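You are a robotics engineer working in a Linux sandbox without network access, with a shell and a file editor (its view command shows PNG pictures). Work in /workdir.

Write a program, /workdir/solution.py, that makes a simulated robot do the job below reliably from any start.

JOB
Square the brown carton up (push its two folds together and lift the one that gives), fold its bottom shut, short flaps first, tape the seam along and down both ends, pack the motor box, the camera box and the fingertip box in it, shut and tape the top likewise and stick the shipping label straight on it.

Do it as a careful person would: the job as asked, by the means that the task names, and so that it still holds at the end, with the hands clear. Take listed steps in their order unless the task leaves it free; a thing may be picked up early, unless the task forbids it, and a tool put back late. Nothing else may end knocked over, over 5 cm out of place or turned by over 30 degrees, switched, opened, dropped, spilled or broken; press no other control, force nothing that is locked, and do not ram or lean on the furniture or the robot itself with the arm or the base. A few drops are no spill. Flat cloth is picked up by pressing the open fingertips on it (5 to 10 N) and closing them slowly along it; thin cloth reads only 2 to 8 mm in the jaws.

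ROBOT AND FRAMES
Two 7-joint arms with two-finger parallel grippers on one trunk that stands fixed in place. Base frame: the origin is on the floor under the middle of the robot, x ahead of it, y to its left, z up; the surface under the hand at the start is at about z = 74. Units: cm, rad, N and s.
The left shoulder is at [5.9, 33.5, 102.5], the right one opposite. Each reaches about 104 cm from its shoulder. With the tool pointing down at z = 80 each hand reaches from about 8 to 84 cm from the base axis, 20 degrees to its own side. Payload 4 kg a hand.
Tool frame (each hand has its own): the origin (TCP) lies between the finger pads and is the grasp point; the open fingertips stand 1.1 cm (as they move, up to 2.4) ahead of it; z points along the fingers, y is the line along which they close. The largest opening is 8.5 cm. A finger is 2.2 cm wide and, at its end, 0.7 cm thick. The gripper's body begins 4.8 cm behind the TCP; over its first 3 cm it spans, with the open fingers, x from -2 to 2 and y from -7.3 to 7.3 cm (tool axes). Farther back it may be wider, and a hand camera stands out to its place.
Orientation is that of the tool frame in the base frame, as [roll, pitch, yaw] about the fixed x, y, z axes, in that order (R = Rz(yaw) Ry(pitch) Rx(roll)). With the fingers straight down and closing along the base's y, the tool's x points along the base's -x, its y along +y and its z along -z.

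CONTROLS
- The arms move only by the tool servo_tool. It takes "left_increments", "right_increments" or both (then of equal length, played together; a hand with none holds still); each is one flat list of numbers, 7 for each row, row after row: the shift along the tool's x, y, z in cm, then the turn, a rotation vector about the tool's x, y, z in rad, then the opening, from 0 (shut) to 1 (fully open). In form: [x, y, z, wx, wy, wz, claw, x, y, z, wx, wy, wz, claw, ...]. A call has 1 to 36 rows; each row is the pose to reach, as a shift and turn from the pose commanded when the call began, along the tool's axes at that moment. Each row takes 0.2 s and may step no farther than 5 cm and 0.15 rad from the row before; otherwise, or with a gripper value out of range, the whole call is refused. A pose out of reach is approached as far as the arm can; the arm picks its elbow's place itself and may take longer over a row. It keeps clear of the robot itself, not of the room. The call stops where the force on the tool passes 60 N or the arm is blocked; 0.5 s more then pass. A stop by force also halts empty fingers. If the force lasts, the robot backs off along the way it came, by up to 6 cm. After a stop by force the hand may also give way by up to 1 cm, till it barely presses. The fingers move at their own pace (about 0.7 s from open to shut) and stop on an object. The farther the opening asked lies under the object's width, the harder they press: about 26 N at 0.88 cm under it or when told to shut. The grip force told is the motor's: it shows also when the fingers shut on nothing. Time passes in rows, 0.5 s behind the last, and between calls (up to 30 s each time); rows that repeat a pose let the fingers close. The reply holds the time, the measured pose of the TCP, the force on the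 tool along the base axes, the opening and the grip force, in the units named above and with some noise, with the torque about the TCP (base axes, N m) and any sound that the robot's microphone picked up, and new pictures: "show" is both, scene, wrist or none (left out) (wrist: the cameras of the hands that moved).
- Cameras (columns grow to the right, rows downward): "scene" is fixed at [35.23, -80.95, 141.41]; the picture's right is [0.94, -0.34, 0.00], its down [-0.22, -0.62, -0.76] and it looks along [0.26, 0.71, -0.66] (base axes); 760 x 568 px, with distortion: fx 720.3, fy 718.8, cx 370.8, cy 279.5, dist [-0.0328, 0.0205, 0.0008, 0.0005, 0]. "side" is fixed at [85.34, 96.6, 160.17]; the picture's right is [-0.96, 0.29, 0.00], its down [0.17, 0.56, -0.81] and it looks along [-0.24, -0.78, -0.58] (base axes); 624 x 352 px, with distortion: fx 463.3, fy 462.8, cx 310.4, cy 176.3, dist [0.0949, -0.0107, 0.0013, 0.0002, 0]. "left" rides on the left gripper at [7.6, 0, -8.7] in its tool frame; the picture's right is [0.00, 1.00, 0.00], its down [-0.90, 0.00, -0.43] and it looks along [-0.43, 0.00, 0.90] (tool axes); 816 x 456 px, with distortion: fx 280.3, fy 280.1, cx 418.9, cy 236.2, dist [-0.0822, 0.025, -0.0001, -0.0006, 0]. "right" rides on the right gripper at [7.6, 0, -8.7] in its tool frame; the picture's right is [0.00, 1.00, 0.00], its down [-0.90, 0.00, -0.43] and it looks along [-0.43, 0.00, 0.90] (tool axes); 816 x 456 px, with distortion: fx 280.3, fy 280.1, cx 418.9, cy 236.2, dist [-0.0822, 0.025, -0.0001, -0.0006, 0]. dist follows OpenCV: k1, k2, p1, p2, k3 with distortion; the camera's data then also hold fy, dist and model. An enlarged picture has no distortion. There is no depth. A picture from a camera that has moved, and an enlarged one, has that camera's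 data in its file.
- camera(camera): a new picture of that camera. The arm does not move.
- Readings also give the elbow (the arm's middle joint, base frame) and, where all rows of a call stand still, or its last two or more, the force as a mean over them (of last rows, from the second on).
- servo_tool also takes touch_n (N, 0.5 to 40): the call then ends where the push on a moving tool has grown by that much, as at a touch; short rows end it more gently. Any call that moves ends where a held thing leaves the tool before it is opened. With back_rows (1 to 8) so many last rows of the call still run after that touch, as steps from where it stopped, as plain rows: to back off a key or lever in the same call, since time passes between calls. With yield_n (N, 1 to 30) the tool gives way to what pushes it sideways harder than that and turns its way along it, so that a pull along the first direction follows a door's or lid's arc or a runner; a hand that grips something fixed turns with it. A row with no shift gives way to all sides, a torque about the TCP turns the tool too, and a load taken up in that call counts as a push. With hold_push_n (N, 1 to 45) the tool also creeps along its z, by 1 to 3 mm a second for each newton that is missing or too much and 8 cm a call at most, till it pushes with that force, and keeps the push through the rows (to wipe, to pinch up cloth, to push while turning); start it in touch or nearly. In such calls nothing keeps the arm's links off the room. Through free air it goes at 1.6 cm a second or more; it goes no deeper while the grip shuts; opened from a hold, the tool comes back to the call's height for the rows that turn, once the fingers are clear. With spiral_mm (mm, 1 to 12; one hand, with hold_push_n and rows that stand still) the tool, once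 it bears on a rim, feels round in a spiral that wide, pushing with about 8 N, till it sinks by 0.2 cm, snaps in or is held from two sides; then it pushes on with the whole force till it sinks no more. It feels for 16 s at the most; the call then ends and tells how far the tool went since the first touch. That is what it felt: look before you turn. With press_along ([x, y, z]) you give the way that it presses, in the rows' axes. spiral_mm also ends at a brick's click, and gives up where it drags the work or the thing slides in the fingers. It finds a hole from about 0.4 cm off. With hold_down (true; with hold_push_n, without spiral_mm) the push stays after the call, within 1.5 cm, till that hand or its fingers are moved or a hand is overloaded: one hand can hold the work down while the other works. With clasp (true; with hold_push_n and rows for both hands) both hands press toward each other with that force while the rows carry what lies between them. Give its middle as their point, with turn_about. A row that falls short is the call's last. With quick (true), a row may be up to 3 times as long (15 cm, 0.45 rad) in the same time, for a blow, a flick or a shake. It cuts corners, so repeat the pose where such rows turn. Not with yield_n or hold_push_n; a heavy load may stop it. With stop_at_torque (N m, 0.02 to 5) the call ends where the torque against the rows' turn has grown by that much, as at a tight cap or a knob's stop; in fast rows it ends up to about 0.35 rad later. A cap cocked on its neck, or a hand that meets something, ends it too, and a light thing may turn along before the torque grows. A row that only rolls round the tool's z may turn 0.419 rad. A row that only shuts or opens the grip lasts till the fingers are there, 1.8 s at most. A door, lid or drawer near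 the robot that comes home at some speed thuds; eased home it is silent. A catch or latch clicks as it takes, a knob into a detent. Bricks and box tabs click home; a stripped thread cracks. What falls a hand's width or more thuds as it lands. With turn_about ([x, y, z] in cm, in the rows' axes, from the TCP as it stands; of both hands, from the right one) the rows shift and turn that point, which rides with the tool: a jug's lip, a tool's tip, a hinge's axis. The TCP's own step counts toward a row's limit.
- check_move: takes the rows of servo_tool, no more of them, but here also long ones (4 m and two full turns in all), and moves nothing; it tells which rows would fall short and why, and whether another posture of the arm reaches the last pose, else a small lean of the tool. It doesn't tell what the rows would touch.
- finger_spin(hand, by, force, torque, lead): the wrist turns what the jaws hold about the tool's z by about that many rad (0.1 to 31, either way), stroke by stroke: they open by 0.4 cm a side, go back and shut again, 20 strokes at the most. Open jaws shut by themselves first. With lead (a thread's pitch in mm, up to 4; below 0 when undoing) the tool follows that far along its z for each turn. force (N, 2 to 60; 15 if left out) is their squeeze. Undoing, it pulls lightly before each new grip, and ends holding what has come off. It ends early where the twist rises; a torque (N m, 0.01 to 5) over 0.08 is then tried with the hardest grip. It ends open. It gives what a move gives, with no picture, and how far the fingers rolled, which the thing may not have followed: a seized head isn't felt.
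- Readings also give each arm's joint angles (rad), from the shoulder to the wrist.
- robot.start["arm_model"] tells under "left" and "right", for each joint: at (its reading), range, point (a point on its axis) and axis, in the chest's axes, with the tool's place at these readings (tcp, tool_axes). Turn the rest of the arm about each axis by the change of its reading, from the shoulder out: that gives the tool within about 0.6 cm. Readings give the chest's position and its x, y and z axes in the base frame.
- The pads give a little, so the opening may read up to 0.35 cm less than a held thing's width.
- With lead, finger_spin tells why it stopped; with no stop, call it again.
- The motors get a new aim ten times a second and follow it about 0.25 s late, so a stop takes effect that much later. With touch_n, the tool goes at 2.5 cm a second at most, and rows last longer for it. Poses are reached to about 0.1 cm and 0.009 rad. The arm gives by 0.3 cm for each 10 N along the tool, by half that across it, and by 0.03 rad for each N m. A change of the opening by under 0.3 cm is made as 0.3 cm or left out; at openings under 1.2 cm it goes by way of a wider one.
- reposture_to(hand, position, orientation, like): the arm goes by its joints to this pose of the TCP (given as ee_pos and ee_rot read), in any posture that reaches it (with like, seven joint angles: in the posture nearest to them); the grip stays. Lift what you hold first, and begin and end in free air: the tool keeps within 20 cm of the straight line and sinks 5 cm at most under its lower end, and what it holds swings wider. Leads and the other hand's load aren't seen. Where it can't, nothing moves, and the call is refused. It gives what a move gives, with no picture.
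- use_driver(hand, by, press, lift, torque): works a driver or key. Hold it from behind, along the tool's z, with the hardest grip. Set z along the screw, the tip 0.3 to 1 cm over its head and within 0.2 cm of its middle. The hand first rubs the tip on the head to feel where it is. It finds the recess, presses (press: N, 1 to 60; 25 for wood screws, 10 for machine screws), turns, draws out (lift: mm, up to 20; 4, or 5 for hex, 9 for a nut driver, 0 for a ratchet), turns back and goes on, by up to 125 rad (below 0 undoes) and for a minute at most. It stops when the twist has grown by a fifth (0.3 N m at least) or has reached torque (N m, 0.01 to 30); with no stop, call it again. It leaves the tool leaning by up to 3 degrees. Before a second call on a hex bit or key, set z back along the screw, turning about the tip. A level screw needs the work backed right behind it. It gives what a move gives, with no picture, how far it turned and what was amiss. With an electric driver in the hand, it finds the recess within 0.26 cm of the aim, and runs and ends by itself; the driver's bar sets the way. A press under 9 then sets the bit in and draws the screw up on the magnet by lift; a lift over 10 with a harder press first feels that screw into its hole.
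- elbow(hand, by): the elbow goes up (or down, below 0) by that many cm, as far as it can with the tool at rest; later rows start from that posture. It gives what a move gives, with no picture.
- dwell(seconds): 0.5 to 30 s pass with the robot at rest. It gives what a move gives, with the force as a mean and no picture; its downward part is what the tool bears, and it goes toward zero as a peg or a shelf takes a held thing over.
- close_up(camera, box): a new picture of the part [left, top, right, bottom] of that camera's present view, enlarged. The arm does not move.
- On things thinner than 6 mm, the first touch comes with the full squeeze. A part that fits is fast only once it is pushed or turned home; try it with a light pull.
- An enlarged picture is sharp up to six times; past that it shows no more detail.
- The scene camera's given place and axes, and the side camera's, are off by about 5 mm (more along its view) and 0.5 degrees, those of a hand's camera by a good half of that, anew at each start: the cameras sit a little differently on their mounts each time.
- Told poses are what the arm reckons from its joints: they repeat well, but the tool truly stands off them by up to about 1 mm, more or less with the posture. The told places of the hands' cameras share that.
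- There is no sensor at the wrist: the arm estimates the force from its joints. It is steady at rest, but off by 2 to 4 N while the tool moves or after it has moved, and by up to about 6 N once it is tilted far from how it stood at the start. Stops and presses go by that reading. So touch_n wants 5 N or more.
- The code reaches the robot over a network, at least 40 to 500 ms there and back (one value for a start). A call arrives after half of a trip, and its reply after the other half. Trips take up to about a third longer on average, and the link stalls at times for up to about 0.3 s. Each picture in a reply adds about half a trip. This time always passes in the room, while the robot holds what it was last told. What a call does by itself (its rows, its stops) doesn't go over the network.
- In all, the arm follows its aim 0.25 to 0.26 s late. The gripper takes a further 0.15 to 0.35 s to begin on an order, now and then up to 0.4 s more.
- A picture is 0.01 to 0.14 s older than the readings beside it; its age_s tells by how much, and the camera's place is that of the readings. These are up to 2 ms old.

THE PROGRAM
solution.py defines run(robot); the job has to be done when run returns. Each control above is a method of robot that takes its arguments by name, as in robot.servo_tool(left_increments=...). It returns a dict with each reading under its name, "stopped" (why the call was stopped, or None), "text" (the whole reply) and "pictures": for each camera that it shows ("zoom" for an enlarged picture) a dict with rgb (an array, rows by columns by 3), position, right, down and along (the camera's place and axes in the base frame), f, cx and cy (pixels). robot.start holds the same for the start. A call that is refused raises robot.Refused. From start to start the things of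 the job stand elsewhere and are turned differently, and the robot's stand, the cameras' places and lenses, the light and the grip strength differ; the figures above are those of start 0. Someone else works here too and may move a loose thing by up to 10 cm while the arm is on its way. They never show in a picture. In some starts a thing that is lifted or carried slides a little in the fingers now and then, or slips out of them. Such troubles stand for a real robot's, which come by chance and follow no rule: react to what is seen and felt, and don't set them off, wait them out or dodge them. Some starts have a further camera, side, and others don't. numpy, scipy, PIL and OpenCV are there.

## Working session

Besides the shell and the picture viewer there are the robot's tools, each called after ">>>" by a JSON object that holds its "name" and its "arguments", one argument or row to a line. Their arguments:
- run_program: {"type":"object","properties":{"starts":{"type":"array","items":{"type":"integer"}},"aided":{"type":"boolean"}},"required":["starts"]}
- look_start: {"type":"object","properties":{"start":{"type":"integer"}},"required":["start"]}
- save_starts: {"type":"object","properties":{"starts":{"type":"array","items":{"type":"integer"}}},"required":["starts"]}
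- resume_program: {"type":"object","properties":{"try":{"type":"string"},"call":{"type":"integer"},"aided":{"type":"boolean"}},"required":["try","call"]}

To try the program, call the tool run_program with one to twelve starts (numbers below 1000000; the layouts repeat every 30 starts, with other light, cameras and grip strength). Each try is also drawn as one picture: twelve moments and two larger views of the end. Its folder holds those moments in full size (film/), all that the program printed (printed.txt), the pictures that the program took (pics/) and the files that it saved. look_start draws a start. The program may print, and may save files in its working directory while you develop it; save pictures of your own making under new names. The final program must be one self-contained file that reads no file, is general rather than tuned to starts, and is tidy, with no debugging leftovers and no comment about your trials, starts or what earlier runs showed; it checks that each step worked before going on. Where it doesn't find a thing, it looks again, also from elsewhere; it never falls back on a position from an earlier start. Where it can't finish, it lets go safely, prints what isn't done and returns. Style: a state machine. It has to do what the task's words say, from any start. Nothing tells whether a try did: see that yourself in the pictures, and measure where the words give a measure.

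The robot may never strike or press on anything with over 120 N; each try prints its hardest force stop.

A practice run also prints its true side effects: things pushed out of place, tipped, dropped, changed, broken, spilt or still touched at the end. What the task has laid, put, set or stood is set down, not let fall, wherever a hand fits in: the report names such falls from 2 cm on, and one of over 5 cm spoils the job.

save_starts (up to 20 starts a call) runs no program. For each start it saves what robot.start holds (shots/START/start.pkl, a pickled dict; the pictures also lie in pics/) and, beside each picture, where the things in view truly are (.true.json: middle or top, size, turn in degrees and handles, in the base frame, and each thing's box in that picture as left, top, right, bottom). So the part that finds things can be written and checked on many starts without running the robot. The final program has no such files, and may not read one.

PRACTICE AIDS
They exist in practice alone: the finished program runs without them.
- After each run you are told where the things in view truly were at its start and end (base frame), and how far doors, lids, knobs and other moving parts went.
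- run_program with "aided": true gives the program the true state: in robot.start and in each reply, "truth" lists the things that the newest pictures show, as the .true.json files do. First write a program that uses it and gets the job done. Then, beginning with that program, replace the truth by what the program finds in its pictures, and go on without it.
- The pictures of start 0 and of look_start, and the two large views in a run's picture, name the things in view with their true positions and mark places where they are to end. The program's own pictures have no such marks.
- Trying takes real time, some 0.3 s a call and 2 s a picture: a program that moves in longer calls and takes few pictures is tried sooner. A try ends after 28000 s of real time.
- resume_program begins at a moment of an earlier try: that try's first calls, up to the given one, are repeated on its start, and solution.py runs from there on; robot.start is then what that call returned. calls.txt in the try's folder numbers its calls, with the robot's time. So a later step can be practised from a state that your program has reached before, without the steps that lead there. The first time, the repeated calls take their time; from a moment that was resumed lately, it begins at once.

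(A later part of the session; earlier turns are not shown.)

```bash
cd /workdir; sed -n 480,940p parts/f_job.py
```

```text
        """Plans for the left hand at the near flap, the right one on the short flaps, and the right one at the far flap."""
        hold, nears = short_flap_hold(carton), long_flap_options("left", carton, 4, 95)
        plans = self.rig.plan_both({"left": [(cost, path[:2] + path[1:8]) for cost, path in nears],
                                    "right": [(0, hold + [opened(hold[-1], 0.62)] * 5 + [opened(hold[0], 0.62)])]}, self.around())
        far = self.rig.plan("right", long_flap_options("right", carton, 5, 95, (1, -1)), self.around(), beside=plans["left"].balls[-1])
        return {"near": plans["left"]._replace(path=nears[plans["left"].index][1]), "hold": plans["right"], "far": far}

    def fold_top(self):
        """The right hand holds the short flaps down while the left folds and pins the near flap; then it folds the far one."""
        if self.visits["fold_top"] > 1 and self.flaps_folded():
            self.finished("shut the top")
            return "fetch_gun"
        self.make_room(self.top_plans)
        rig, carton = self.rig, self.carton
        near, hold, far = self.top_plans(carton).values()
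        self.start({"left": near, "right": hold})
        rig.play({"left": near.path[1:2], "right": hold.path[1:2]})
        rig.play({"right": hold.path[2:3]}, cm=1, rest=1)
        rig.grip("right", 0.62)
        rig.play({"left": near.path[2:8]}, cm=1.3, rest=1)
        self.carton = carton.folded(90, 0)._replace(near=90)
        rig.release({"right": hold.path[-1:]}, cm=2)
        if not rig.travel("right", far, self.everything()):
            raise Trouble("the right hand finds no way behind the far flap")
        rig.play({"right": far.path[:2]})
        rig.play({"right": far.path[2:8]}, cm=1.3)
        rig.wait(2)
        self.carton = carton.folded(88, 50)
        rig.play({"left": near.path[8:], "right": far.path[8:]}, cm=2)
        return "fold_top"

    # Taping

    def fetch_gun(self):
        """Takes the tape gun by its handle; one that lies badly is taken as it can be, and first laid down properly."""
        if self.taped and self.troubles["fetch_gun", len(self.done)] > 2:
            print("The tape gun is not put back.")
            return "check_tape"
        if not self.taped:
            self.make_room(self.taping_plans)
        rig, place = self.rig, self.look_for_gun()
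        at_home = lies_flat(place) and self.gun_home and not moved(place, self.gun_home, slack=2.5)
        if self.taped and at_home:
            return "check_tape"
        if lies_flat(place) and not at_home and "gun" not in self.fallen:
            self.gun_home = place
        grip, plan = self.gun_grip_at(place)
        rig.begin({"right": plan}, self.everything())
        rig.play({"right": plan.path[1:2]})
        if grip == GUN_GRIP:
            self.make_sure("gun", "right")
        else:
            match = Match([self.snap("right")], gun_at)
            self.places["gun"] = match.fit(place, {"x": 0.8, "y": 0.8, "yaw": 4}, 3, hold=400)
            if moved(place, self.places["gun"], slack=2) or match.agreement(self.places["gun"]) < 0.6:
                raise Trouble("the gun has been moved")
        path = gun_taking(self.places["gun"], grip)
        rig.play({"right": path[1:]}, cm=1.5, rest=1, touch_n=20)
        if abs(rig.grip("right", 0) - (3.3 if grip.side % 180 else 2.0)) > 0.7:
            rig.grip("right", path[-1].opening)
            raise Trouble("the tape gun's handle is not in the jaws")
        self.took("right", "gun", grip, gun_load(grip), None)
        rig.move({"right": [opened(above(path[-1], 11), 0)]}, cm=3)
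        return "tape" if grip == GUN_GRIP and not self.taped else "return_gun"

    def gun_grip_at(self, place):
        """The best grip on the gun and the plan to take it, with a view to what is to be done with it next."""
        rig, blocks = self.rig, self.everything("gun")
        grips = [(0, GUN_GRIP)] if lies_flat(place) else []
        if "gun" in self.fallen or not grips:
            grips += makeshift_grips(place)
        plans = rig.rate("right", [(cost, gun_taking(place, grip)) for cost, grip in grips], blocks + blocks_of("gun", place)[:2])
        laters = {index: self.gun_plans(self.carton, grip) if grip == GUN_GRIP and not self.taped
                  else rig.rate("right", gun_returns(self.gun_home, grip), blocks, gun_load(grip))
                  for index, (_, grip) in enumerate(grips) if any(plan.index == index for plan in plans[:40])}
        plan = min((plan for plan in plans if laters.get(plan.index)), key=lambda plan: onward(plan, laters[plan.index]), default=None)
        if plan is None:
            raise Trouble("the right hand has no way to take the gun")
        return grips[plan.index][1], plan

    def measure_grip(self):
        """Measures how the gun sits in the jaws; False if it is gone."""
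        rig = self.rig
        view, pose = self.snap("right", load_hidden=False), rig.pose("right")
        if not self.still_holds("right"):
            return False

        def shape_of(grip, eye):
            p, R = hand_on_gun(grip)
            return gun_shape(pose.p - pose.R @ R.T @ p, pose.R @ R.T, eye)

        match = Match([view], shape_of)
        guess = max((self.grip._replace(lean=self.grip.lean + turn) for turn in sorted(range(-30, 46, 5), key=abs)), key=match.agreement)
        self.grip = match.fit(guess, {"lean": 3, "along": 0.6, "high": 0.3}, 4, hold=200)
        rig.load["right"] = gun_load(self.grip)
        return True

    def gun_sits_well(self):
        return self.measure_grip() and abs(self.grip.lean - GUN_GRIP.lean) < 9 and abs(self.grip.along - GUN_GRIP.along) < 1.5

    def bear(self, inward, wanted, give, free):
        """Moves the roller in or out till it presses as hard as wanted, and tells how far in it went."""
        rig, start, depth = self.rig, self.rig.aim["right"], 0
        for _ in range(7):
            missing = wanted + (rig.force("right") - free) @ inward
            if abs(missing) < wanted / 4:
                return depth
            depth += np.clip(missing * give, -0.35, 0.35)
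            rig.play({"right": [shifted(start, inward * depth)]}, rest=2)
        if missing > wanted / 2:
            raise Trouble("the roller does not meet the carton")
        return depth

    def tape(self):
        """Lays one strip up the right end, along the seam and down the left end, while the left hand holds the carton."""
        if not self.gun_sits_well():
            return "return_gun"
        if self.troubled or self.strips:
            self.watch(near=12, far=12)
        rig, carton = self.rig, self.carton
        gun, ahead, beside, behind = self.taping_plans(carton, self.grip).values()
        rig.begin({"left": ahead, "right": gun}, self.everything())
        self.confirm("left")
        self.hold_down(ahead)
        self.carton = carton.folded(90, 90)

        def roll(stretch, shift=0, cm=1.0):
            rig.play({"right": [shifted(pose, shift) for pose in taping(carton, TAPE_WAY[stretch], self.grip)]}, cm=cm, rad=0.06, rest=2)

        def press_on_top(stretch, wanted, give):
            longer = self.bear(-Z, wanted, give, free) / sin(TAPE_WAY[stretch][-1][2])
            self.grip = self.grip._replace(along=self.grip.along + longer)

        if not self.gun_sits_well():
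            rig.release({"left": ahead.path[:1]}, cm=2)
            return "return_gun"
        roll("near", cm=3)
        free = rig.force("right")
        roll("start")
        shift = carton.u * self.bear(carton.u, 6.5, 0.13, free)
        roll("foot", shift)
        rig.sounds.clear()
        roll("up", shift)
        press_on_top("up", 11, 0.025)
        roll("first third")
        self.hold_down(beside, instead_of=ahead)
        press_on_top("first third", 10, 0.04)
        roll("second third")
        press_on_top("second third", 9, 0.05)
        roll("last third")
        self.hold_down(behind, instead_of=beside)
        roll("past", cm=0.7)
        for beyond in (0, 0.7, 1.4, 2.1):
            roll("over", carton.u * beyond, cm=0.7)
            if (rig.force("right") - free)[2] < 6:
                break
        roll("in", carton.u * beyond, cm=0.7)
        shift = carton.u * (beyond - self.bear(-carton.u, 7.5, 0.1, free))
        roll("down", shift)
        self.strips.append(not any("snap" in sound for sound in rig.sounds))
        roll("cut", shift)
        off, up = taping(carton, TAPE_WAY["away"], self.grip)
        rig.play({"right": [off]}, cm=1)
        rig.release({"left": behind.path[:1]}, cm=2)
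        rig.park("left", self.everything())
        rig.move({"right": [up]}, cm=3)
        self.taped = self.strips[-1] or len(self.strips) > 1
        return "return_gun" if self.taped else "tape"

    def hold_down(self, plan, instead_of=None):
        rig = self.rig
        if instead_of:
            rig.release({"left": [above(instead_of.path[-1], 7)]}, cm=2)
            rig.grip("left", 0)
            if not rig.travel("left", plan, self.everything()):
                raise Trouble("the left hand finds no way to its next hold")
        rig.play({"left": plan.path[:1]}, rest=2)
        rig.play({"left": plan.path[1:2]}, cm=2.5)
        rig.play({"left": plan.path[2:]}, cm=0.6, rest=1)

    def gun_plans(self, carton, grip):
        return self.rig.rate("right", [(0, taping(carton, sum(TAPE_WAY.values(), []), grip))], self.around("gun"), gun_load(grip))

    def taping_plans(self, carton, grip=GUN_GRIP):
        """Plans for the gun, and for the left hand's three holds."""
        rig, blocks = self.rig, self.around("gun")
        ends = dict(zip(TAPE_WAY, 3 * (np.cumsum([len(way) for way in TAPE_WAY.values()]) - 1)))
        stretches = np.s_[ends["first third"]::-6], np.s_[ends["first third"]:ends["last third"] + 1:2], np.s_[ends["last third"]:-3:6]
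        ways = []
        for gun in self.gun_plans(carton, grip)[:6:2]:
            plans = {"gun": gun}
            for (name, hold), stretch in zip(TAPE_HOLDS.items(), stretches):
                found = rig.rate("left", hold_options(carton, **hold), blocks, beside=np.vstack(gun.balls[stretch]), tried=10)
                if not found:
                    break
                plans[name] = found[0]
            else:
                ways.append((sum(plan.cost for plan in plans.values()), plans))
                if ways[-1][0] < 9:
                    break
        if not ways:
            raise Trouble("the arms have no way to tape the carton")
        return min(ways, key=lambda way: way[0])[1]

    def return_gun(self):
        """Lays the tape gun back where it was taken from; one that has slipped from the jaws is picked up again."""
        rig = self.rig
        if not self.measure_grip():
            return "fetch_gun"
        plan = rig.plan("right", gun_returns(self.gun_home, self.grip), self.everything(), load=rig.load["right"])
        rig.begin({"right": plan}, self.everything())
        if not self.measure_grip():
            return "fetch_gun"
        _, near, down, *away = gun_returns(self.gun_home, self.grip)[plan.index][1]
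        rig.play({"right": [near]}, cm=3, rest=1)
        rig.move({"right": [above(down, -2)]}, cm=0.5, touch_n=9)
        if not self.still_holds("right"):
            self.back_off()
            return "fetch_gun"
        rig.grip("right", away[0].opening)
        self.emptied("right")
        self.places["gun"] = self.gun_home
        if self.grip.side:
            self.fallen.add("gun")
        rig.release({"right": [shifted(pose, rig.aim["right"].p - down.p) for pose in away]}, cm=2)
        return "check_tape" if self.taped and not self.grip.side else "fetch_gun"

    def check_tape(self):
        """The flaps must stay shut, and the tape must show along the seam and down both ends; else another strip is laid."""
        views, self.taped = self.watch(near=12, far=12), False
        if min(self.carton.near, self.carton.far) < 76:
            return "fetch_gun" if len(self.strips) < 4 else None
        self.carton = self.carton._replace(near=90, far=90)
        if tape_shows(views, self.carton) is None:
            ends = {hand: self.carton.at(SIDE[hand] * HALF_U, up=2) for hand in HANDS}
            views += self.look({hand: sights(ends[hand], self.carton.yaw + SIDE[hand] * 100, 40, 30) for hand in HANDS})
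        if tape_shows(views, self.carton):
            self.finished("tape the top" if self.carton.sealed else "tape the bottom")
        elif len(self.strips) < 3:
            return "fetch_gun"
        self.strips = []
        if self.carton.sealed:
            return "take_label"
        self.carton = self.carton._replace(sealed=True).folded(0, 0)
        self.look_round()
        return "turn"

    # Packing

    def pick_options(self, name, holds):
        """Options for holds (lean, offset) on a box from either end; the index of an option is twice that of its hold."""
        place, options = self.places[name], []
        for (lean, offset), turn in product(holds, (0, 180)):
            down = holding_box(name, place._replace(yaw=place.yaw + turn), lean, offset, 1.8)
            options.append((abs(offset) / 1.5 + abs(lean) / 30, [above(down, 14), above(down, 7), down]))
        return options

    def pick_plans(self, hand, name, holds):
        """The plans to pick a box up, each with its hold."""
        plans = self.rig.rate(hand, self.pick_options(name, holds), self.everything(name), tried=2 * len(holds))
        return [(holds[plan.index // 2], plan) for plan in plans]

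    def slot_plans(self, hand, name, holds, carton):
        """The plans to set a box into its slot, best first, for each hold that allows it."""
        ways = list(product(holds, slots_for(name, carton, self.packed), (0, 180)))
        downs = [holding_box(name, place._replace(yaw=place.yaw + turn), *hold, 0.9) for hold, place, turn in ways]
        options = [(0, [above(down, 21.5), above(down, 10), above(down, 5), down]) for down in downs]
        yielding = carton._replace(skew=90, **{flap: max(getattr(carton, flap) - 9, -2) for flap in FLAPS})
        walls = [solid for k, solid in enumerate(yielding.blocks()) if not 4 <= k < 8]
        plans = {}
        for plan in self.rig.rate(hand, options, self.around(name) + walls, tried=len(options)):
            plans.setdefault(ways[plan.index][0], []).append(plan)
        return plans

    def packing_plans(self, carton):
        """Plans for the left hand, which is nearest to the boxes, at the slots that are hardest to reach."""
        plans = {}
        for name in ("motor box", "camera box"):
            ways = [best for best, *_ in self.slot_plans("left", name, [(0, 0), (13, 0)], carton).values()]
            plans[name] = min(ways, key=lambda plan: plan.cost, default=Plan(6, None, None, None, None))
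        return plans

    def pack(self):
        """Picks the next box up; one that no hand can take straight to its slot is first drawn to a better place."""
        name = next((name for name in BOXES if name not in self.packed), None)
        if name is None:
            return "fold_short"
        if self.visits["pack"] > 1:
            self.watch(**FLAPS)
        if name in self.fallen and self.lies_inside(name, self.look({"left": sights(self.carton.centre, 180, 78, 42)})):
            return "pack"
        self.look_for(name)
        self.fallen.discard(name)
        holds = list(product((0, 7, 13), (0, 1.2, -1.2)))
        slots = {hand: self.slot_plans(hand, name, holds, self.carton) for hand in HANDS}
        easiest = {hand: min(best.cost for best, *_ in slots[hand].values()) for hand in HANDS if slots[hand]}
        if not easiest:
            self.carry(self.station(self.carton.roll, self.packing_plans))
            return "pack"
        ways = [(onward(plan, slots[hand][hold]), hand, hold, plan)
                for hand in easiest for hold, plan in self.pick_plans(hand, name, holds) if hold in slots[hand]]
        cost, hand, hold, plan = min(ways, key=lambda way: way[0], default=(np.inf, None, None, None))
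        if cost > min(easiest.values()) + 8.5 + 5 * self.visits[name]:
            self.visits[name] += 1
            self.pull_free(name, [hand for hand in easiest if easiest[hand] < min(easiest.values()) + 3])
            return "pack"
        self.pick(hand, name, hold, plan)
        return "stow"

    def pick(self, hand, name, hold, plan):
        rig = self.rig
        rig.begin({hand: plan}, self.everything())
        rig.play({hand: plan.path[1:2]})
        self.make_sure(name, hand)
        down = min((path[-1] for _, path in self.pick_options(name, [hold])), key=lambda pose: np.linalg.norm(pose.R - plan.path[-1].R))
        rig.play({hand: [above(down, 4)]})
        rig.play({hand: [down]}, cm=1, touch_n=14)
        if np.abs(rig.grip(hand, 0) - np.array(BOXES[name][1:])).min() > 0.55:
            rig.grip(hand, down.opening)
            raise Trouble(f"the {name} is not in the jaws")
        self.took(hand, name, hold, box_load(name, *hold), [above(down, 14), above(down, 3), down])
        rig.move({hand: [opened(above(down, 14), 0)]}, cm=3)

    def set_down(self, hand, plan):
        """Lowers the held thing along a plan till it touches, lets go and leaves the same way."""
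        rig, path = self.rig, plan.path
        rig.play({hand: [opened(pose, 0) for pose in path[:-1]]}, cm=2.5)
        for touch in (7, 14):
            rig.move({hand: [opened(above(path[-1], -0.4), 0)]}, cm=0.5, touch_n=touch)
            if rig.pose(hand).p[2] < path[-1].p[2] + 0.8 or not self.still_holds(hand):
                break
        rig.grip(hand, path[-1].opening)
        self.emptied(hand)
        rig.release({hand: path[-2::-1]}, cm=3)

    def stow(self):
        """Sets the held box into its slot and looks that it lies there."""
        hand = next(filter(self.still_holds, HANDS), None)
        if hand is None:
            return "pack"
        if self.troubled:
            self.watch(**FLAPS)
        name = self.held[hand].name
        plan, *_ = self.slot_plans(hand, name, [self.grip], self.carton).get(self.grip, [None])
        if plan is None:
            raise Trouble(f"the {name} cannot be brought to its slot")
        self.rig.begin({hand: plan}, self.everything(), settle=False)
        self.confirm(OTHER[hand], hand)
        self.set_down(hand, plan)
        self.places[name] = Place(*plan.path[-1].p[:2], self.carton.yaw)
        self.fallen.add(name)
        self.lies_inside(name, [self.snap(hand)])
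        return "pack"

    def lies_inside(self, name, views):
        place = spot(name, views, raised=CARTON_FLOOR)
        if place and np.all(np.abs((frame_of(place, 0)[0] - self.carton.centre) @ yawed(self.carton.yaw))[:2] < [HALF_V - 1, HALF_U - 1]):
            self.packed[name] = place
            del self.places[name]
            self.finished(f"pack the {name}")
        return name in self.packed

    def pull_free(self, name, takers):
        """Draws a box along, by a fingertip on its top, to a spot where one of the hands named can take it."""
        rig, place, (length, width, height) = self.rig, self.places[name], BOXES[name]
        blocks, (origin, R) = self.everything(name), frame_of(place, TABLE + height)
        shifts = np.array([yawed(way) @ X * reach for way in range(0, 360, 20) for reach in (4, 7, 11, 16)])
        rim = origin - Z + np.array(list(product(np.linspace(-0.5, 0.5, 5) * length, (-width / 2, 0, width / 2), (0,)))) @ R.T
        swept = rim + shifts[:, None, None] * np.linspace(0, 1, 9)[:, None, None]
        gaps = gap_to_blocks(np.pad(swept, [(0, 0)] * 3 + [(0, 1)]), blocks)
        costs = np.where((gaps.min(1) > np.minimum(gaps[:, 0] - 0.1, 0.7)) & (swept[:, -1, :, 0].min(1) > self.bench.front + 2), 0, np.inf)
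        grips = [holding_box(name, place._replace(yaw=place.yaw + turn), 0, 0, 1.8) for turn in (0, 180)]
        costs += crowding(np.max([gap_to_blocks(hand_balls(grip.p + shifts, grip.R, grip.opening), blocks) for grip in grips], 0), 3.5)
        spans = np.min([np.linalg.norm(origin + shifts + Z * WRIST - rig.arms[hand].shoulder, axis=1) for hand in takers], 0)
        costs += np.maximum(spans - 60, 0) / 3 + np.maximum(36 - spans, 0) / 3 + np.linalg.norm(shifts, axis=1) / 15
        options = [(costs[k] + cost, path) for k in np.argsort(costs)[:3] for cost, path in pull_options(origin, shifts[k]) if costs[k] < np.inf]
        ways = [(plan, hand) for hand in HANDS if options for plan in rig.rate(hand, options, blocks)[:1]]
        if not ways:
            raise Trouble(f"no hand can get at the {name}")
        plan, hand = min(ways, key=lambda way: way[0].cost)
        rig.begin({hand: plan}, self.everything())
        self.make_sure(name, hand)
        self.play({hand: plan}, 1, 2)
        self.play({hand: plan}, 2, 3, cm=0.4, rest=1)
        self.play({hand: plan}, 3, 4, cm=0.8)
        self.places[name] = Place(*(origin + plan.path[3].p - plan.path[2].p)[:2], place.yaw)
        self.play({hand: plan}, 4)

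    # Labelling

    def label_place(self):
        """The middle of the label's place, on the far flap, and the way that the label points from the left hand."""
        return self.carton.at(v=3.6, up=SHUT_TOP + 0.05), -self.carton.u

    def take_label(self):
        """Pinches the label's overhanging end and peels it off the feeder."""
        rig, known = self.rig, self.look_for("label")
        holds = list(product((0, 15, -15, 30, -30), (1, -1)))
        takes = rig.rate("left", [(abs(turn) / 20, label_taking(known, turn, camera)) for turn, camera in holds], self.everything("label", "feeder"))
        lays = rig.rate("left", [(0, label_laying(*self.label_place(), *hold)) for hold in holds], self.around())
        cost, plan = min(((onward(take, [lay for lay in lays if lay.index == take.index]), take) for take in takes),
                         key=lambda way: way[0], default=(np.inf, None))
        if cost == np.inf:
            raise Trouble("the left hand has no way to the label")
        rig.begin({"left": plan}, self.everything())
        self.make_sure("label", "left")
        path = label_taking(known, *holds[plan.index])
        rig.play({"left": path[1:2]}, cm=3)
        rig.play({"left": path[2:3]}, cm=1)
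        rig.grip("left", 0)
        rig.play({"left": path[3:4]}, cm=0.4, rad=0.04)
        rig.play({"left": path[4:5]}, cm=0.5)
        rig.play({"left": path[5:]}, cm=1.2, rest=2)
        if rig.width("left") < 0.02:
            raise Trouble("the label is not in the jaws")
        hanging = [[*(Z * finger_reach(0) + yawed(known.yaw) @ [5, aside, -4] @ path[-1].R), 4] for aside in (-2.5, 2.5)]
        self.took("left", "label", holds[plan.index], np.array(hanging), [opened(pose, 0.3) for pose in path[:1:-1]])
        return "lay_label"

    def lay_label(self):
        """Lays the label down from its far end, which the right hand presses while the left one lets go."""
        if not self.still_holds("left"):
            return None
        if self.troubled:
            self.watch()
        rig, (middle, way) = self.rig, self.label_place()
        lay = rig.plan("left", [(0, label_laying(middle, way, *self.grip))], self.around())
        press = rig.plan("right", press_options([middle + way * 3.7], way), self.around(), beside=np.vstack(lay.balls[::3]))
        rig.begin({"left": lay, "right": press}, self.everything())
        self.confirm("right")
        rig.play({"left": lay.path[1:2]}, cm=2, rest=2)
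        rig.play({"left": lay.path[2:5]}, cm=0.6, rest=1)
        rig.play({"right": press.path[1:2]})
        rig.play({"right": press.path[2:3]}, cm=0.4, rest=2)
        rig.grip("left", 0.25)
        self.emptied("left")
        del self.places["label"]
        rig.release({"left": lay.path[5:6]}, cm=0.5)
        rig.play({"left": lay.path[6:]})
        rig.release({"right": press.path[3:]}, cm=2)
        return "press_label"

    def press_label(self):
        """Presses the label down all along, and looks that it lies straight on the shut carton."""
        rig, (middle, way) = self.rig, self.label_place()
        plan = rig.plan("right", press_options([middle + way * along for along in (3.7, 0, -3.7)], way), self.around())
        rig.begin({"right": plan}, self.everything())
        rig.play({"right": plan.path[1:2]})
        rig.play({"right": plan.path[2:-1]}, cm=0.6)
        rig.play({"right": plan.path[-1:]})
        views = self.look({hand: sights(middle, SIDE[hand] * 120, 65, 34) for hand in HANDS})
        label = label_on(views, self.carton)
        if label is None or abs(wrap(label.yaw - self.carton.yaw - 90, 180)) > 8:
            print("The label does not lie straight on the carton.")
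        else:
            self.finished("stick the label on")
        return None


def run(robot):
    Job(robot).run()
```

```bash
cd /workdir; cat dev/state.py; cat tmp/g4.py | head -40; sed -n 1,260p parts/d_things.py
```

```text
# offline access to a run: J=job_at(run,call), V=views(run,[pic numbers],job)
import sys; _argv=sys.argv; __name__='m'
exec(open('/workdir/dev/mock.py').read())
def rundir(run): return run if run.startswith('/') else '/workdir/runs/'+run
def load_state(run,call=None):
    fs=sorted(glob.glob(rundir(run)+'/state_*.txt')); f=fs[-1] if call is None else [f for f in fs if int(f.split('_')[-0+[i for i,p in enumerate(f.split('_')) if p.endswith('/state')][0]+1])<=call][-1]
    return eval(re.sub(r'short=([^,]*),',r'left=\1, right=\1,',open(f).read()),{**globals(),'array':lambda x,shape=None,dtype=float:np.array(x,dtype).reshape(shape or np.shape(x)),'float64':np.float64,'nan':np.nan})
def job_at(run,call=None):
    S=load_state(run,call); m=Mock({**S['rig']['reading'],**S['start']}); job=MockJob(m,0,0)
    job.__dict__.update(S['job']); job.rig.aim,job.rig.load=S['rig']['aim'],S['rig']['load']; job.troubles=Counter(); job.state=S['state']; return job
def picfiles(run): return sorted([f for f in glob.glob(rundir(run)+'/pics/*.png') if re.search('left|right',f)],key=lambda f:int(os.path.basename(f).split('_')[0]))[-len(glob.glob(rundir(run)+'/balls_*.npy')):]
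def views(run,nums,job):
    F=picfiles(run); out=[]
    for n in nums:
        f=F[n-1]; hand='left' if 'left' in os.path.basename(f) else 'right'
        v=View(pic(f),np.load(rundir(run)+'/balls_%03d.npy'%n)); v.calibrate(job.mounts[hand],job.gains[hand]); out.append(v)
    return out
def overlay(v,shape,scale=1):
    im=cv2.resize(v.rgb[:,:,::-1].copy(),None,fx=scale,fy=scale)
    for _,solids in shape:
        for o in v.outlines(np.asarray(solids)): cv2.polylines(im,[cv2.convexHull(np.clip(o*scale,-3000,3000).astype(np.int32))],True,(0,255,0),1)
    return im
exec(open('/workdir/dev/state.py').read())
for run,n in (('045_start24',[106,107,108]),('045_start23',[43,44,45])):
    job=job_at(run); V=views(run,n,job)
    for W in (V[:1],V[1:2],V[2:],V[:2],V[1:],V):
        t=time.time(); p=find_fallen_gun(W,job.things('gun')+job.carton.blocks()); q=find_fallen_gun(W,job.things('gun'),job.carton.at(up=SHUT_TOP)[2]-TABLE)
        print(run,len(W),p and np.round(p,1),p and '%.2f %.2f'%(Match(W,lambda at, eye: gun_shape(*frame_of(at, GUN_LEVEL), eye)).agreement(p),Match(W, lambda at, _: placed(GUN_SHAPE[:1], *frame_of(at, GUN_LEVEL))).agreement(p)),q and np.round(q,1),'%.1fs'%(time.time()-t))
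# flat guns in surveys
for run in sorted(glob.glob('/workdir/runs/045_start*'))[:6]:
    job=job_at(run,30); V=views(run,range(1,9),job)[1::2][1:]
    p=find_fallen_gun(V,job.things('gun')+job.carton.blocks()); print(np.round(job.places['gun'][:3],1),p and np.round(p,1))


# ------------------------------------------------------------------------------------------------ things

class Carton(namedtuple("Carton", "x y yaw roll skew left right near far sealed")):
    """The carton on the bench. It rolls about u: 0 lying with its bottom to the robot, 90 bottom up, 270 top up.

    skew is the angle between its walls. left and right (the short flaps), near and far are the angles, from straight
    to shut at 90, of the flaps at the end being worked on: the bottom, or the top once the bottom is sealed.
    """

    @property
    def u(self):
        return yawed(self.yaw)[:, 1]

    @property
    def v(self):
        return yawed(self.yaw)[:, 0]

    @property
    def centre(self):
        return np.array([self.x, self.y, self.boards()[0][:4, 2].mean()])

    def at(self, u=0.0, v=0.0, up=0.0):
        return self.centre + self.u * u + self.v * v + Z * up

    def folded(self, short, long):
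        return self._replace(left=short, right=short, near=long, far=long)

    def moved_to(self, place):
        return self._replace(x=place[0], y=place[1], yaw=place[2])

    def boards(self):
        """Centres, axes and half sizes of the four walls and eight flaps."""
        rise = sin(self.skew)
        half_u, half_v, slant = HALF_U - 0.2 * (1 - rise), HALF_V - 0.15 * (1 - rise), Z * rise - Y * cos(self.skew)
        across = Y * rise + Z * cos(self.skew)
        middles = np.array([-slant * half_v, slant * half_v, Y * half_u, -Y * half_u])
        along, outward = np.array([Y, Y, slant, slant]), np.array([-Z, Z, across, -across])
        worked = np.array([*(self.near, self.far)[::-1 if self.sealed else 1], self.left, self.right])
        centres, axes = [middles], [np.stack([np.tile(X, (4, 1)), along, outward], 2)]
        halves = [[(HALF_WALL, half + BOARD / 2 * rise, BOARD / 2) for half in (half_u, half_u, half_v, half_v)]]
        for end, angles in ((-X, np.full(4, 90) if self.sealed else worked), (X, worked if self.sealed else np.zeros(4))):
            c, s = cos(angles)[:, None], sin(angles)[:, None]
            flap = end * c - outward * s
            centres.append(middles + end * np.array([[HALF_WALL], [HALF_WALL], [SHORT_HINGE], [SHORT_HINGE]]) + flap * FLAP / 2)
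            axes.append(np.stack([flap, along, outward * c + end * s], 2))
            halves.append([(FLAP / 2, half, BOARD / 2) for half in (LONG_HALF, LONG_HALF, SHORT_HALF, SHORT_HALF)])
        R = yawed(self.yaw) @ rot(Y, self.roll)
        centres, axes, halves = np.vstack(centres) @ R.T, R @ np.vstack(axes), np.vstack(halves)
        lowest = (centres[:, 2] - (np.abs(axes[:, 2]) * halves).sum(1)).min()
        return centres + [self.x, self.y, TABLE - lowest], axes, halves

    def blocks(self):
        return [Block(*board) for board in zip(*self.boards())]

    def solids(self):
        centres, axes, halves = self.boards()
        return centres[:, None] + (CORNER_SIGNS * halves[:, None]) @ axes.transpose(0, 2, 1)

    def bounds(self):
        """One block round all of it."""
        points = self.solids().reshape(-1, 3) @ yawed(self.yaw)
        return block(yawed(self.yaw) @ (points.min(0) + points.max(0)) / 2, yawed(self.yaw), np.ptp(points, axis=0))

    def shape(self, _eye):
        return [("brown orange", self.solids())]

    def gaps(self, places, blocks):
        """The least gap to the blocks, and the x nearest to the robot, were it to stand at places (n, 3)."""
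        centres, axes, halves = self.moved_to((0, 0, 0)).boards()
        mesh = np.array(list(product((-1, 0, 1), np.linspace(-1, 1, 8), (0,))))
        points = (centres[:, None] + (mesh * halves[:, None]) @ axes.transpose(0, 2, 1)).reshape(-1, 3)
        points = np.array([points @ yawed(yaw).T + [x, y, 0] for x, y, yaw in places])
        return gap_to_blocks(np.concatenate([points, np.full(points.shape[:2] + (1,), 0.4)], 2), blocks), points[..., 0].min(1)


def frame_of(place, level):
    return np.array([place.x, place.y, level + place.up]), yawed(place.yaw) @ rot(Y, place.pitch) @ rot(X, place.roll)


def box_shape(name):
    colours = BOX_COLOUR[name].replace("orange", "orange brown") + " white grey"
    return [(colours, [CORNER_SIGNS * np.array(BOXES[name]) / 2])]


GUN_SHAPE = [("red", [prism(rectangle(12.8, 2.0, *HANDLE[:2]), -1.5, 1.5)]),
             ("orange brown", [prism(disc(5.4, *ROLL), -2.4, 2.4)]),
             ("red", [prism(disc(3.65, *ROLL), 2.4, 2.4)])]
GUN_BACK = GUN_SHAPE[:2] + [("red", [prism(disc(3.65, *ROLL), -2.4, -2.4)]),
                            ("white grey", [prism([(-3.8, 2.2), (6.7, 2.2), (14.9, -4.7), (14.2, -5.8), (-3.8, -3.3)], -2.85, -2.85)])]
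# The ways in which the gun can come to rest: its rise, pitch and roll.
GUN_RESTS = [(0, 0, 0), (-0.2, -3, 180), (1.7, -7, 90), (2, -22, -90), (6, 50, -90)]
LABEL_SHAPE = [("white grey", [prism(rectangle(LABEL_LENGTH, LABEL_WIDTH), 0, 0)])]

# For each thing on the bench: the height of its own origin, its shape, and the blocks (centre, size) that cover it.
Kind = namedtuple("Kind", "level shape blocks")
KINDS = {name: Kind(TABLE + size[2] / 2, box_shape(name), [((0, 0, 0), size)]) for name, size in BOXES.items()}
KINDS["gun"] = Kind(GUN_LEVEL, GUN_SHAPE, [((*ROLL, 0), (10.4, 10.4, 5.8)), ((12, -3, 0), (7, 6.5, 5.4)), (HANDLE, (12.8, 2, 3))])
KINDS["label"] = Kind(FEEDER_TOP, LABEL_SHAPE, [((0, 0, 0), (LABEL_LENGTH, LABEL_WIDTH, 0.1))])
KINDS["feeder"] = Kind(FEEDER_TOP, None, [((2.9, 0, -3.75), (11.4, 11.8, 7.5))])
KINDS["tape roll"] = Kind(TABLE + 1.25, None, [((0, 0, 0), (10.6, 7, 2.5)), ((0, 0, 0), (7, 10.6, 2.5))])
KINDS["pen pot"] = Kind(TABLE + 5, None, [((0, 0, 0), (8.6, 6, 10)), ((0, 0, 0), (6, 8.6, 10))])


def blocks_of(name, place):
    origin, R = frame_of(place, KINDS[name].level)
    return [block(origin + R @ np.array(centre), R, size) for centre, size in KINDS[name].blocks]


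def spot(name, views, hiding=(), raised=0.0):
    """Searches the bench for a box, the gun or the label, raised above its usual level; None if it is not seen."""
    if name == "gun":
        level, yaws = GUN_LEVEL + 2, range(0, 360, 10)
        patches = [("red", 0.5, disc(3.4, *ROLL)), ("orange brown", 0.6, disc(5.4, *ROLL)), ("red", 0.4, rectangle(12, 2, *HANDLE[:2])),
                   ("red white", -0.3, disc(8, *ROLL))]
    elif name == "label":
        level, yaws = FEEDER_TOP, range(-85, 90, 5)
        patches = [("white", 2.6, rectangle(LABEL_LENGTH, LABEL_WIDTH)), ("white", -2.6, rectangle(LABEL_LENGTH + 5, LABEL_WIDTH + 5))]
    else:
        (length, width, height), colour = BOXES[name], BOX_COLOUR[name]
        level, yaws = TABLE + height, range(0, 180, 10)
        patches = [(colour, 2, rectangle(length, width)), (colour + " white", 1, rectangle(length, width)),
                   ("white", 1, rectangle(length, 0.35 * width)), (colour + " white", -2.5, rectangle(length + 3, width + 3)),
                   (colour, -1, rectangle(length, 0.35 * width))]
    score, place = search(views, level + raised, patches, yaws, hiding)
    return place if score > 0.5 else None


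def find(name, views, hiding=(), raised=0.0):
    """Like spot, with the thing's outline then fitted to the pictures."""
    kind, place = KINDS[name], spot(name, views, hiding, raised)
    if place is None:
        return None
    match = Match(views, lambda at, _: placed(kind.shape, *frame_of(at, kind.level + raised)), hiding)
    place = match.fit(place, {"x": 0.8, "y": 0.8, "yaw": 6}, 4)
    return place if match.agreement(place) > 0.58 else None


def gun_shape(origin, R, eye):
    return placed(GUN_SHAPE if (eye - origin) @ R[:, 2] > 0 else GUN_BACK, origin, R)


def gun_at(place, eye):
    return gun_shape(*frame_of(place, GUN_LEVEL), eye)


def find_fallen_gun(views, hiding, raised=0.0):
    """The gun's place, on whichever side it lies: its handle is searched for, and the rest fitted; None if it is not seen."""
    match, handles = Match(views, gun_at, hiding), []
    for up, pitch, roll in GUN_RESTS:
        origin, R = frame_of(Place(0, 0, 0, raised + up, pitch, roll), GUN_LEVEL)
        patches = [("red", weight, rectangle(12 * cos(pitch), width)) for weight, width in ((1, 2.4), (-1, 7))]
        score, bar = search(views, origin[2] + R[2] @ HANDLE + 1, patches, range(0, 180, 10), hiding)
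        handles += [(score, Place(*(bar[:2] - yawed(yaw)[:2] @ R @ HANDLE), yaw, raised + up, pitch, roll)) for yaw in (bar.yaw, bar.yaw + 180)]
    least = max(0.15, 0.6 * max(score for score, _ in handles))
    guesses = [match.fit(guess, {"x": 1.5, "y": 1.5, "yaw": 6}, 1, hold=100) for score, guess in handles if score > least]
    fits = [match.fit(guess, {"x": 1, "y": 1, "yaw": 5, "up": 1, "pitch": 6, "roll": 10}, 4, hold=60 * len(views))
            for guess in sorted(guesses, key=match.agreement)[-3:]]
    handle = Match(views, lambda at, _: placed(GUN_SHAPE[:1], *frame_of(at, GUN_LEVEL)), hiding)
    return max((fit for fit in fits if match.agreement(fit) > 0.72 and handle.agreement(fit) > 0.55), key=match.tally, default=None)


def lies_flat(gun):
    return abs(gun.up) < 1.2 and abs(gun.pitch) < 7 and abs(gun.roll) < 12


def find_bystanders(views):
    """The places of those things on the bench that have no part in the job, as far as they are seen."""
    found = {"tape roll": search(views, TABLE + 2, [("blue", 2.4, disc(5.6)), ("blue", -1.4, disc(3.4)), ("blue white", -1, disc(8))], [0]),
             "pen pot": search(views, TABLE + 1, [("dark", 1, disc(3.8)), ("table", -1, disc(3.8)), ("table", 0.7, disc(7)), ("dark", -1.5, disc(7))], [0])}
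    return {name: place for name, (score, place) in found.items() if score > 0.3}


def find_flat_carton(views, hiding):
    size = 2 * (HALF_WALL + FLAP), 2 * (HALF_U + HALF_V)
    _, place = search(views, TABLE + 1, [("brown", 1, rectangle(*size))], range(-80, 90, 10), hiding)
    match = Match(views, Carton.shape, hiding)
    carton = match.fit(Carton(*place[:3], 0, FLAT, 0, 0, 0, 0, False), {"x": 1, "y": 1, "yaw": 4})
    return carton if match.agreement(carton) > 0.85 else None


def find_bench(views):
    """The bench's front edge, and the blocks that stand for the leaflet and for everything round the bench."""
    patches = [("white", 1, rectangle(4, 42, 2)), ("table", 0.5, rectangle(3, 50, -1.5)), ("white", -1, rectangle(3, 50, -1.5)),
               ("table", 0.25, rectangle(4, 5, 2, 23.5)), ("table", 0.25, rectangle(4, 5, 2, -23.5))]
    score, leaflet = search(views, TABLE, patches, range(-21, 22, 3))
    covered = from_above(views, "table", TABLE)[np.abs(GRID_Y - leaflet.y) < 55].mean(0)
    rise = (covered[4:] - covered[:-4])[GRID_X[4:] < leaflet.x - 30]
    if score < 0.6 or rise.max(initial=0) < 0.15:
        return None
    return bench_of(GRID_X[4 + np.argmax(rise > rise.max() / 2)], leaflet)


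Bench = namedtuple("Bench", "front blocks")
MAST = block((-4.5, 0, 125), np.eye(3), (7, 7, 110))


def bench_of(front, leaflet):
    """The leaflet and the wall are kept clear of, and so is what stands behind the leaflet's foot or beside the bench."""
    foot, R = frame_of(leaflet, TABLE)
    low = [((foot[0] + 36, 0), (60, 300)), ((front + 40, foot[1] + 114), (80, 80)), ((front + 40, foot[1] - 92), (80, 80))]
    return Bench(front, [block(foot + R @ [5.4, 0, 13.1], R @ rot(Y, 20), (1.2, 42, 28.4)),
                         block((foot[0] + 52, 0, 120), np.eye(3), (60, 300, 120)), MAST,
                         *(block((*centre, TABLE + 6), np.eye(3), (*size, 13)) for centre, size in low)])


def short_flap_angle(views, carton, side):
    """The angle of a short bottom flap that is too far in for the outline to tell: its free edge stands out against the dark inside."""
    angles, hinge = np.arange(50, 122, 2.0), carton.at(side * HALF_U, up=SHORT_HINGE)
    edges = hinge + (Z * cos(angles)[:, None] - carton.u * side * sin(angles)[:, None]) * FLAP
    points, contrast = (edges[:, None] + carton.v * np.arange(-6, 6.1)[:, None]).reshape(-1, 3), 1
    for view in views:
        aside = np.cross(points - view.position, carton.v)
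        aside *= 0.4 * np.sign(((hinge - points) * aside).sum(1, keepdims=True)) / np.linalg.norm(aside, axis=1, keepdims=True)
        step = view.sample(view.colour("light"), points + aside) - view.sample(view.colour("light"), points - aside)
        contrast = contrast * (0.1 + np.maximum(np.median(np.nan_to_num(step).reshape(len(angles), -1), 1), 0))
    return angles[np.convolve(contrast, [1, 2, 1], "same").argmax()]


def tape_contrasts(views, carton, end=Z):
    """How much warmer the seam's line is than the board beside it: down the right wall, along an end, down the left wall."""
    line = [(-11.45, -2.7), (-11.45, -1.3), *((u, 0.05) for u in (-9, -6, -3, 0, 3, 6, 9)), (11.45, -1.3), (11.45, -2.7)]
    across, contrasts = np.arange(-7, 7.1, 0.25), []
    for u, out in line:
        point = carton.at(u) + end * (SHUT_TOP + out)
        normal = end if out > 0 else carton.u * np.sign(u)
        seen = [view.sample(view.colour("warmth"), point + np.cross(carton.u, end) * across[:, None])
                for view in views if unit(view.position - point) @ normal > 0.15]
        found = [np.median(row[np.abs(across) < 1.6]) - np.median(row[np.abs(across) > 4]) for row in seen if np.isfinite(row).all()]
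        contrasts.append(max(found, key=abs, default=np.nan))
    return np.array(contrasts)


def as_tape_tells(views, carton):
    """The half-taped carton has the same outline on whichever side it lies, so the tape on its walls has to tell."""
    def contrast(guess):
        legs = tape_contrasts(views, guess, yawed(guess.yaw) @ rot(Y, guess.roll) @ -X)[[0, 1, -2, -1]]
        return np.nan_to_num(legs).mean()

    rolled = [carton._replace(roll=roll) for roll in (90, 0, -90)]
    best = max((guess.moved_to((*(guess.centre + carton.bounds().centre - guess.bounds().centre)[:2], guess.yaw)) for guess in rolled), key=contrast)
    return best if contrast(best) > contrast(carton) + 0.15 else carton


def tape_shows(views, carton):
    """Whether the tape shows on both ends and all along the seam; None if the pictures do not tell."""
    contrasts = tape_contrasts(views, carton)
    if (contrasts < 0.17).any():
        return False
    return True if np.isfinite(contrasts[[0, -1]]).all() and np.isnan(contrasts).sum() < 4 else None


def label_on(views, carton):
    """The label's place on the shut carton's top; None if it is not there."""
    top, R = carton.at(up=SHUT_TOP), yawed(carton.yaw)
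    match = Match(views, lambda at, _: placed(LABEL_SHAPE, *frame_of(at, top[2])))
    label = match.fit(Place(*carton.at(v=3.6)[:2], carton.yaw + 90), {"x": 1.5, "y": 1.5, "yaw": 10})
    inside = np.abs((frame_of(label, 0)[0] - top) @ R)[:2] < [HALF_V - LABEL_WIDTH / 2 + 0.5, HALF_U - LABEL_LENGTH / 2]
    return label if inside.all() and match.agreement(label) > 0.8 else None
```

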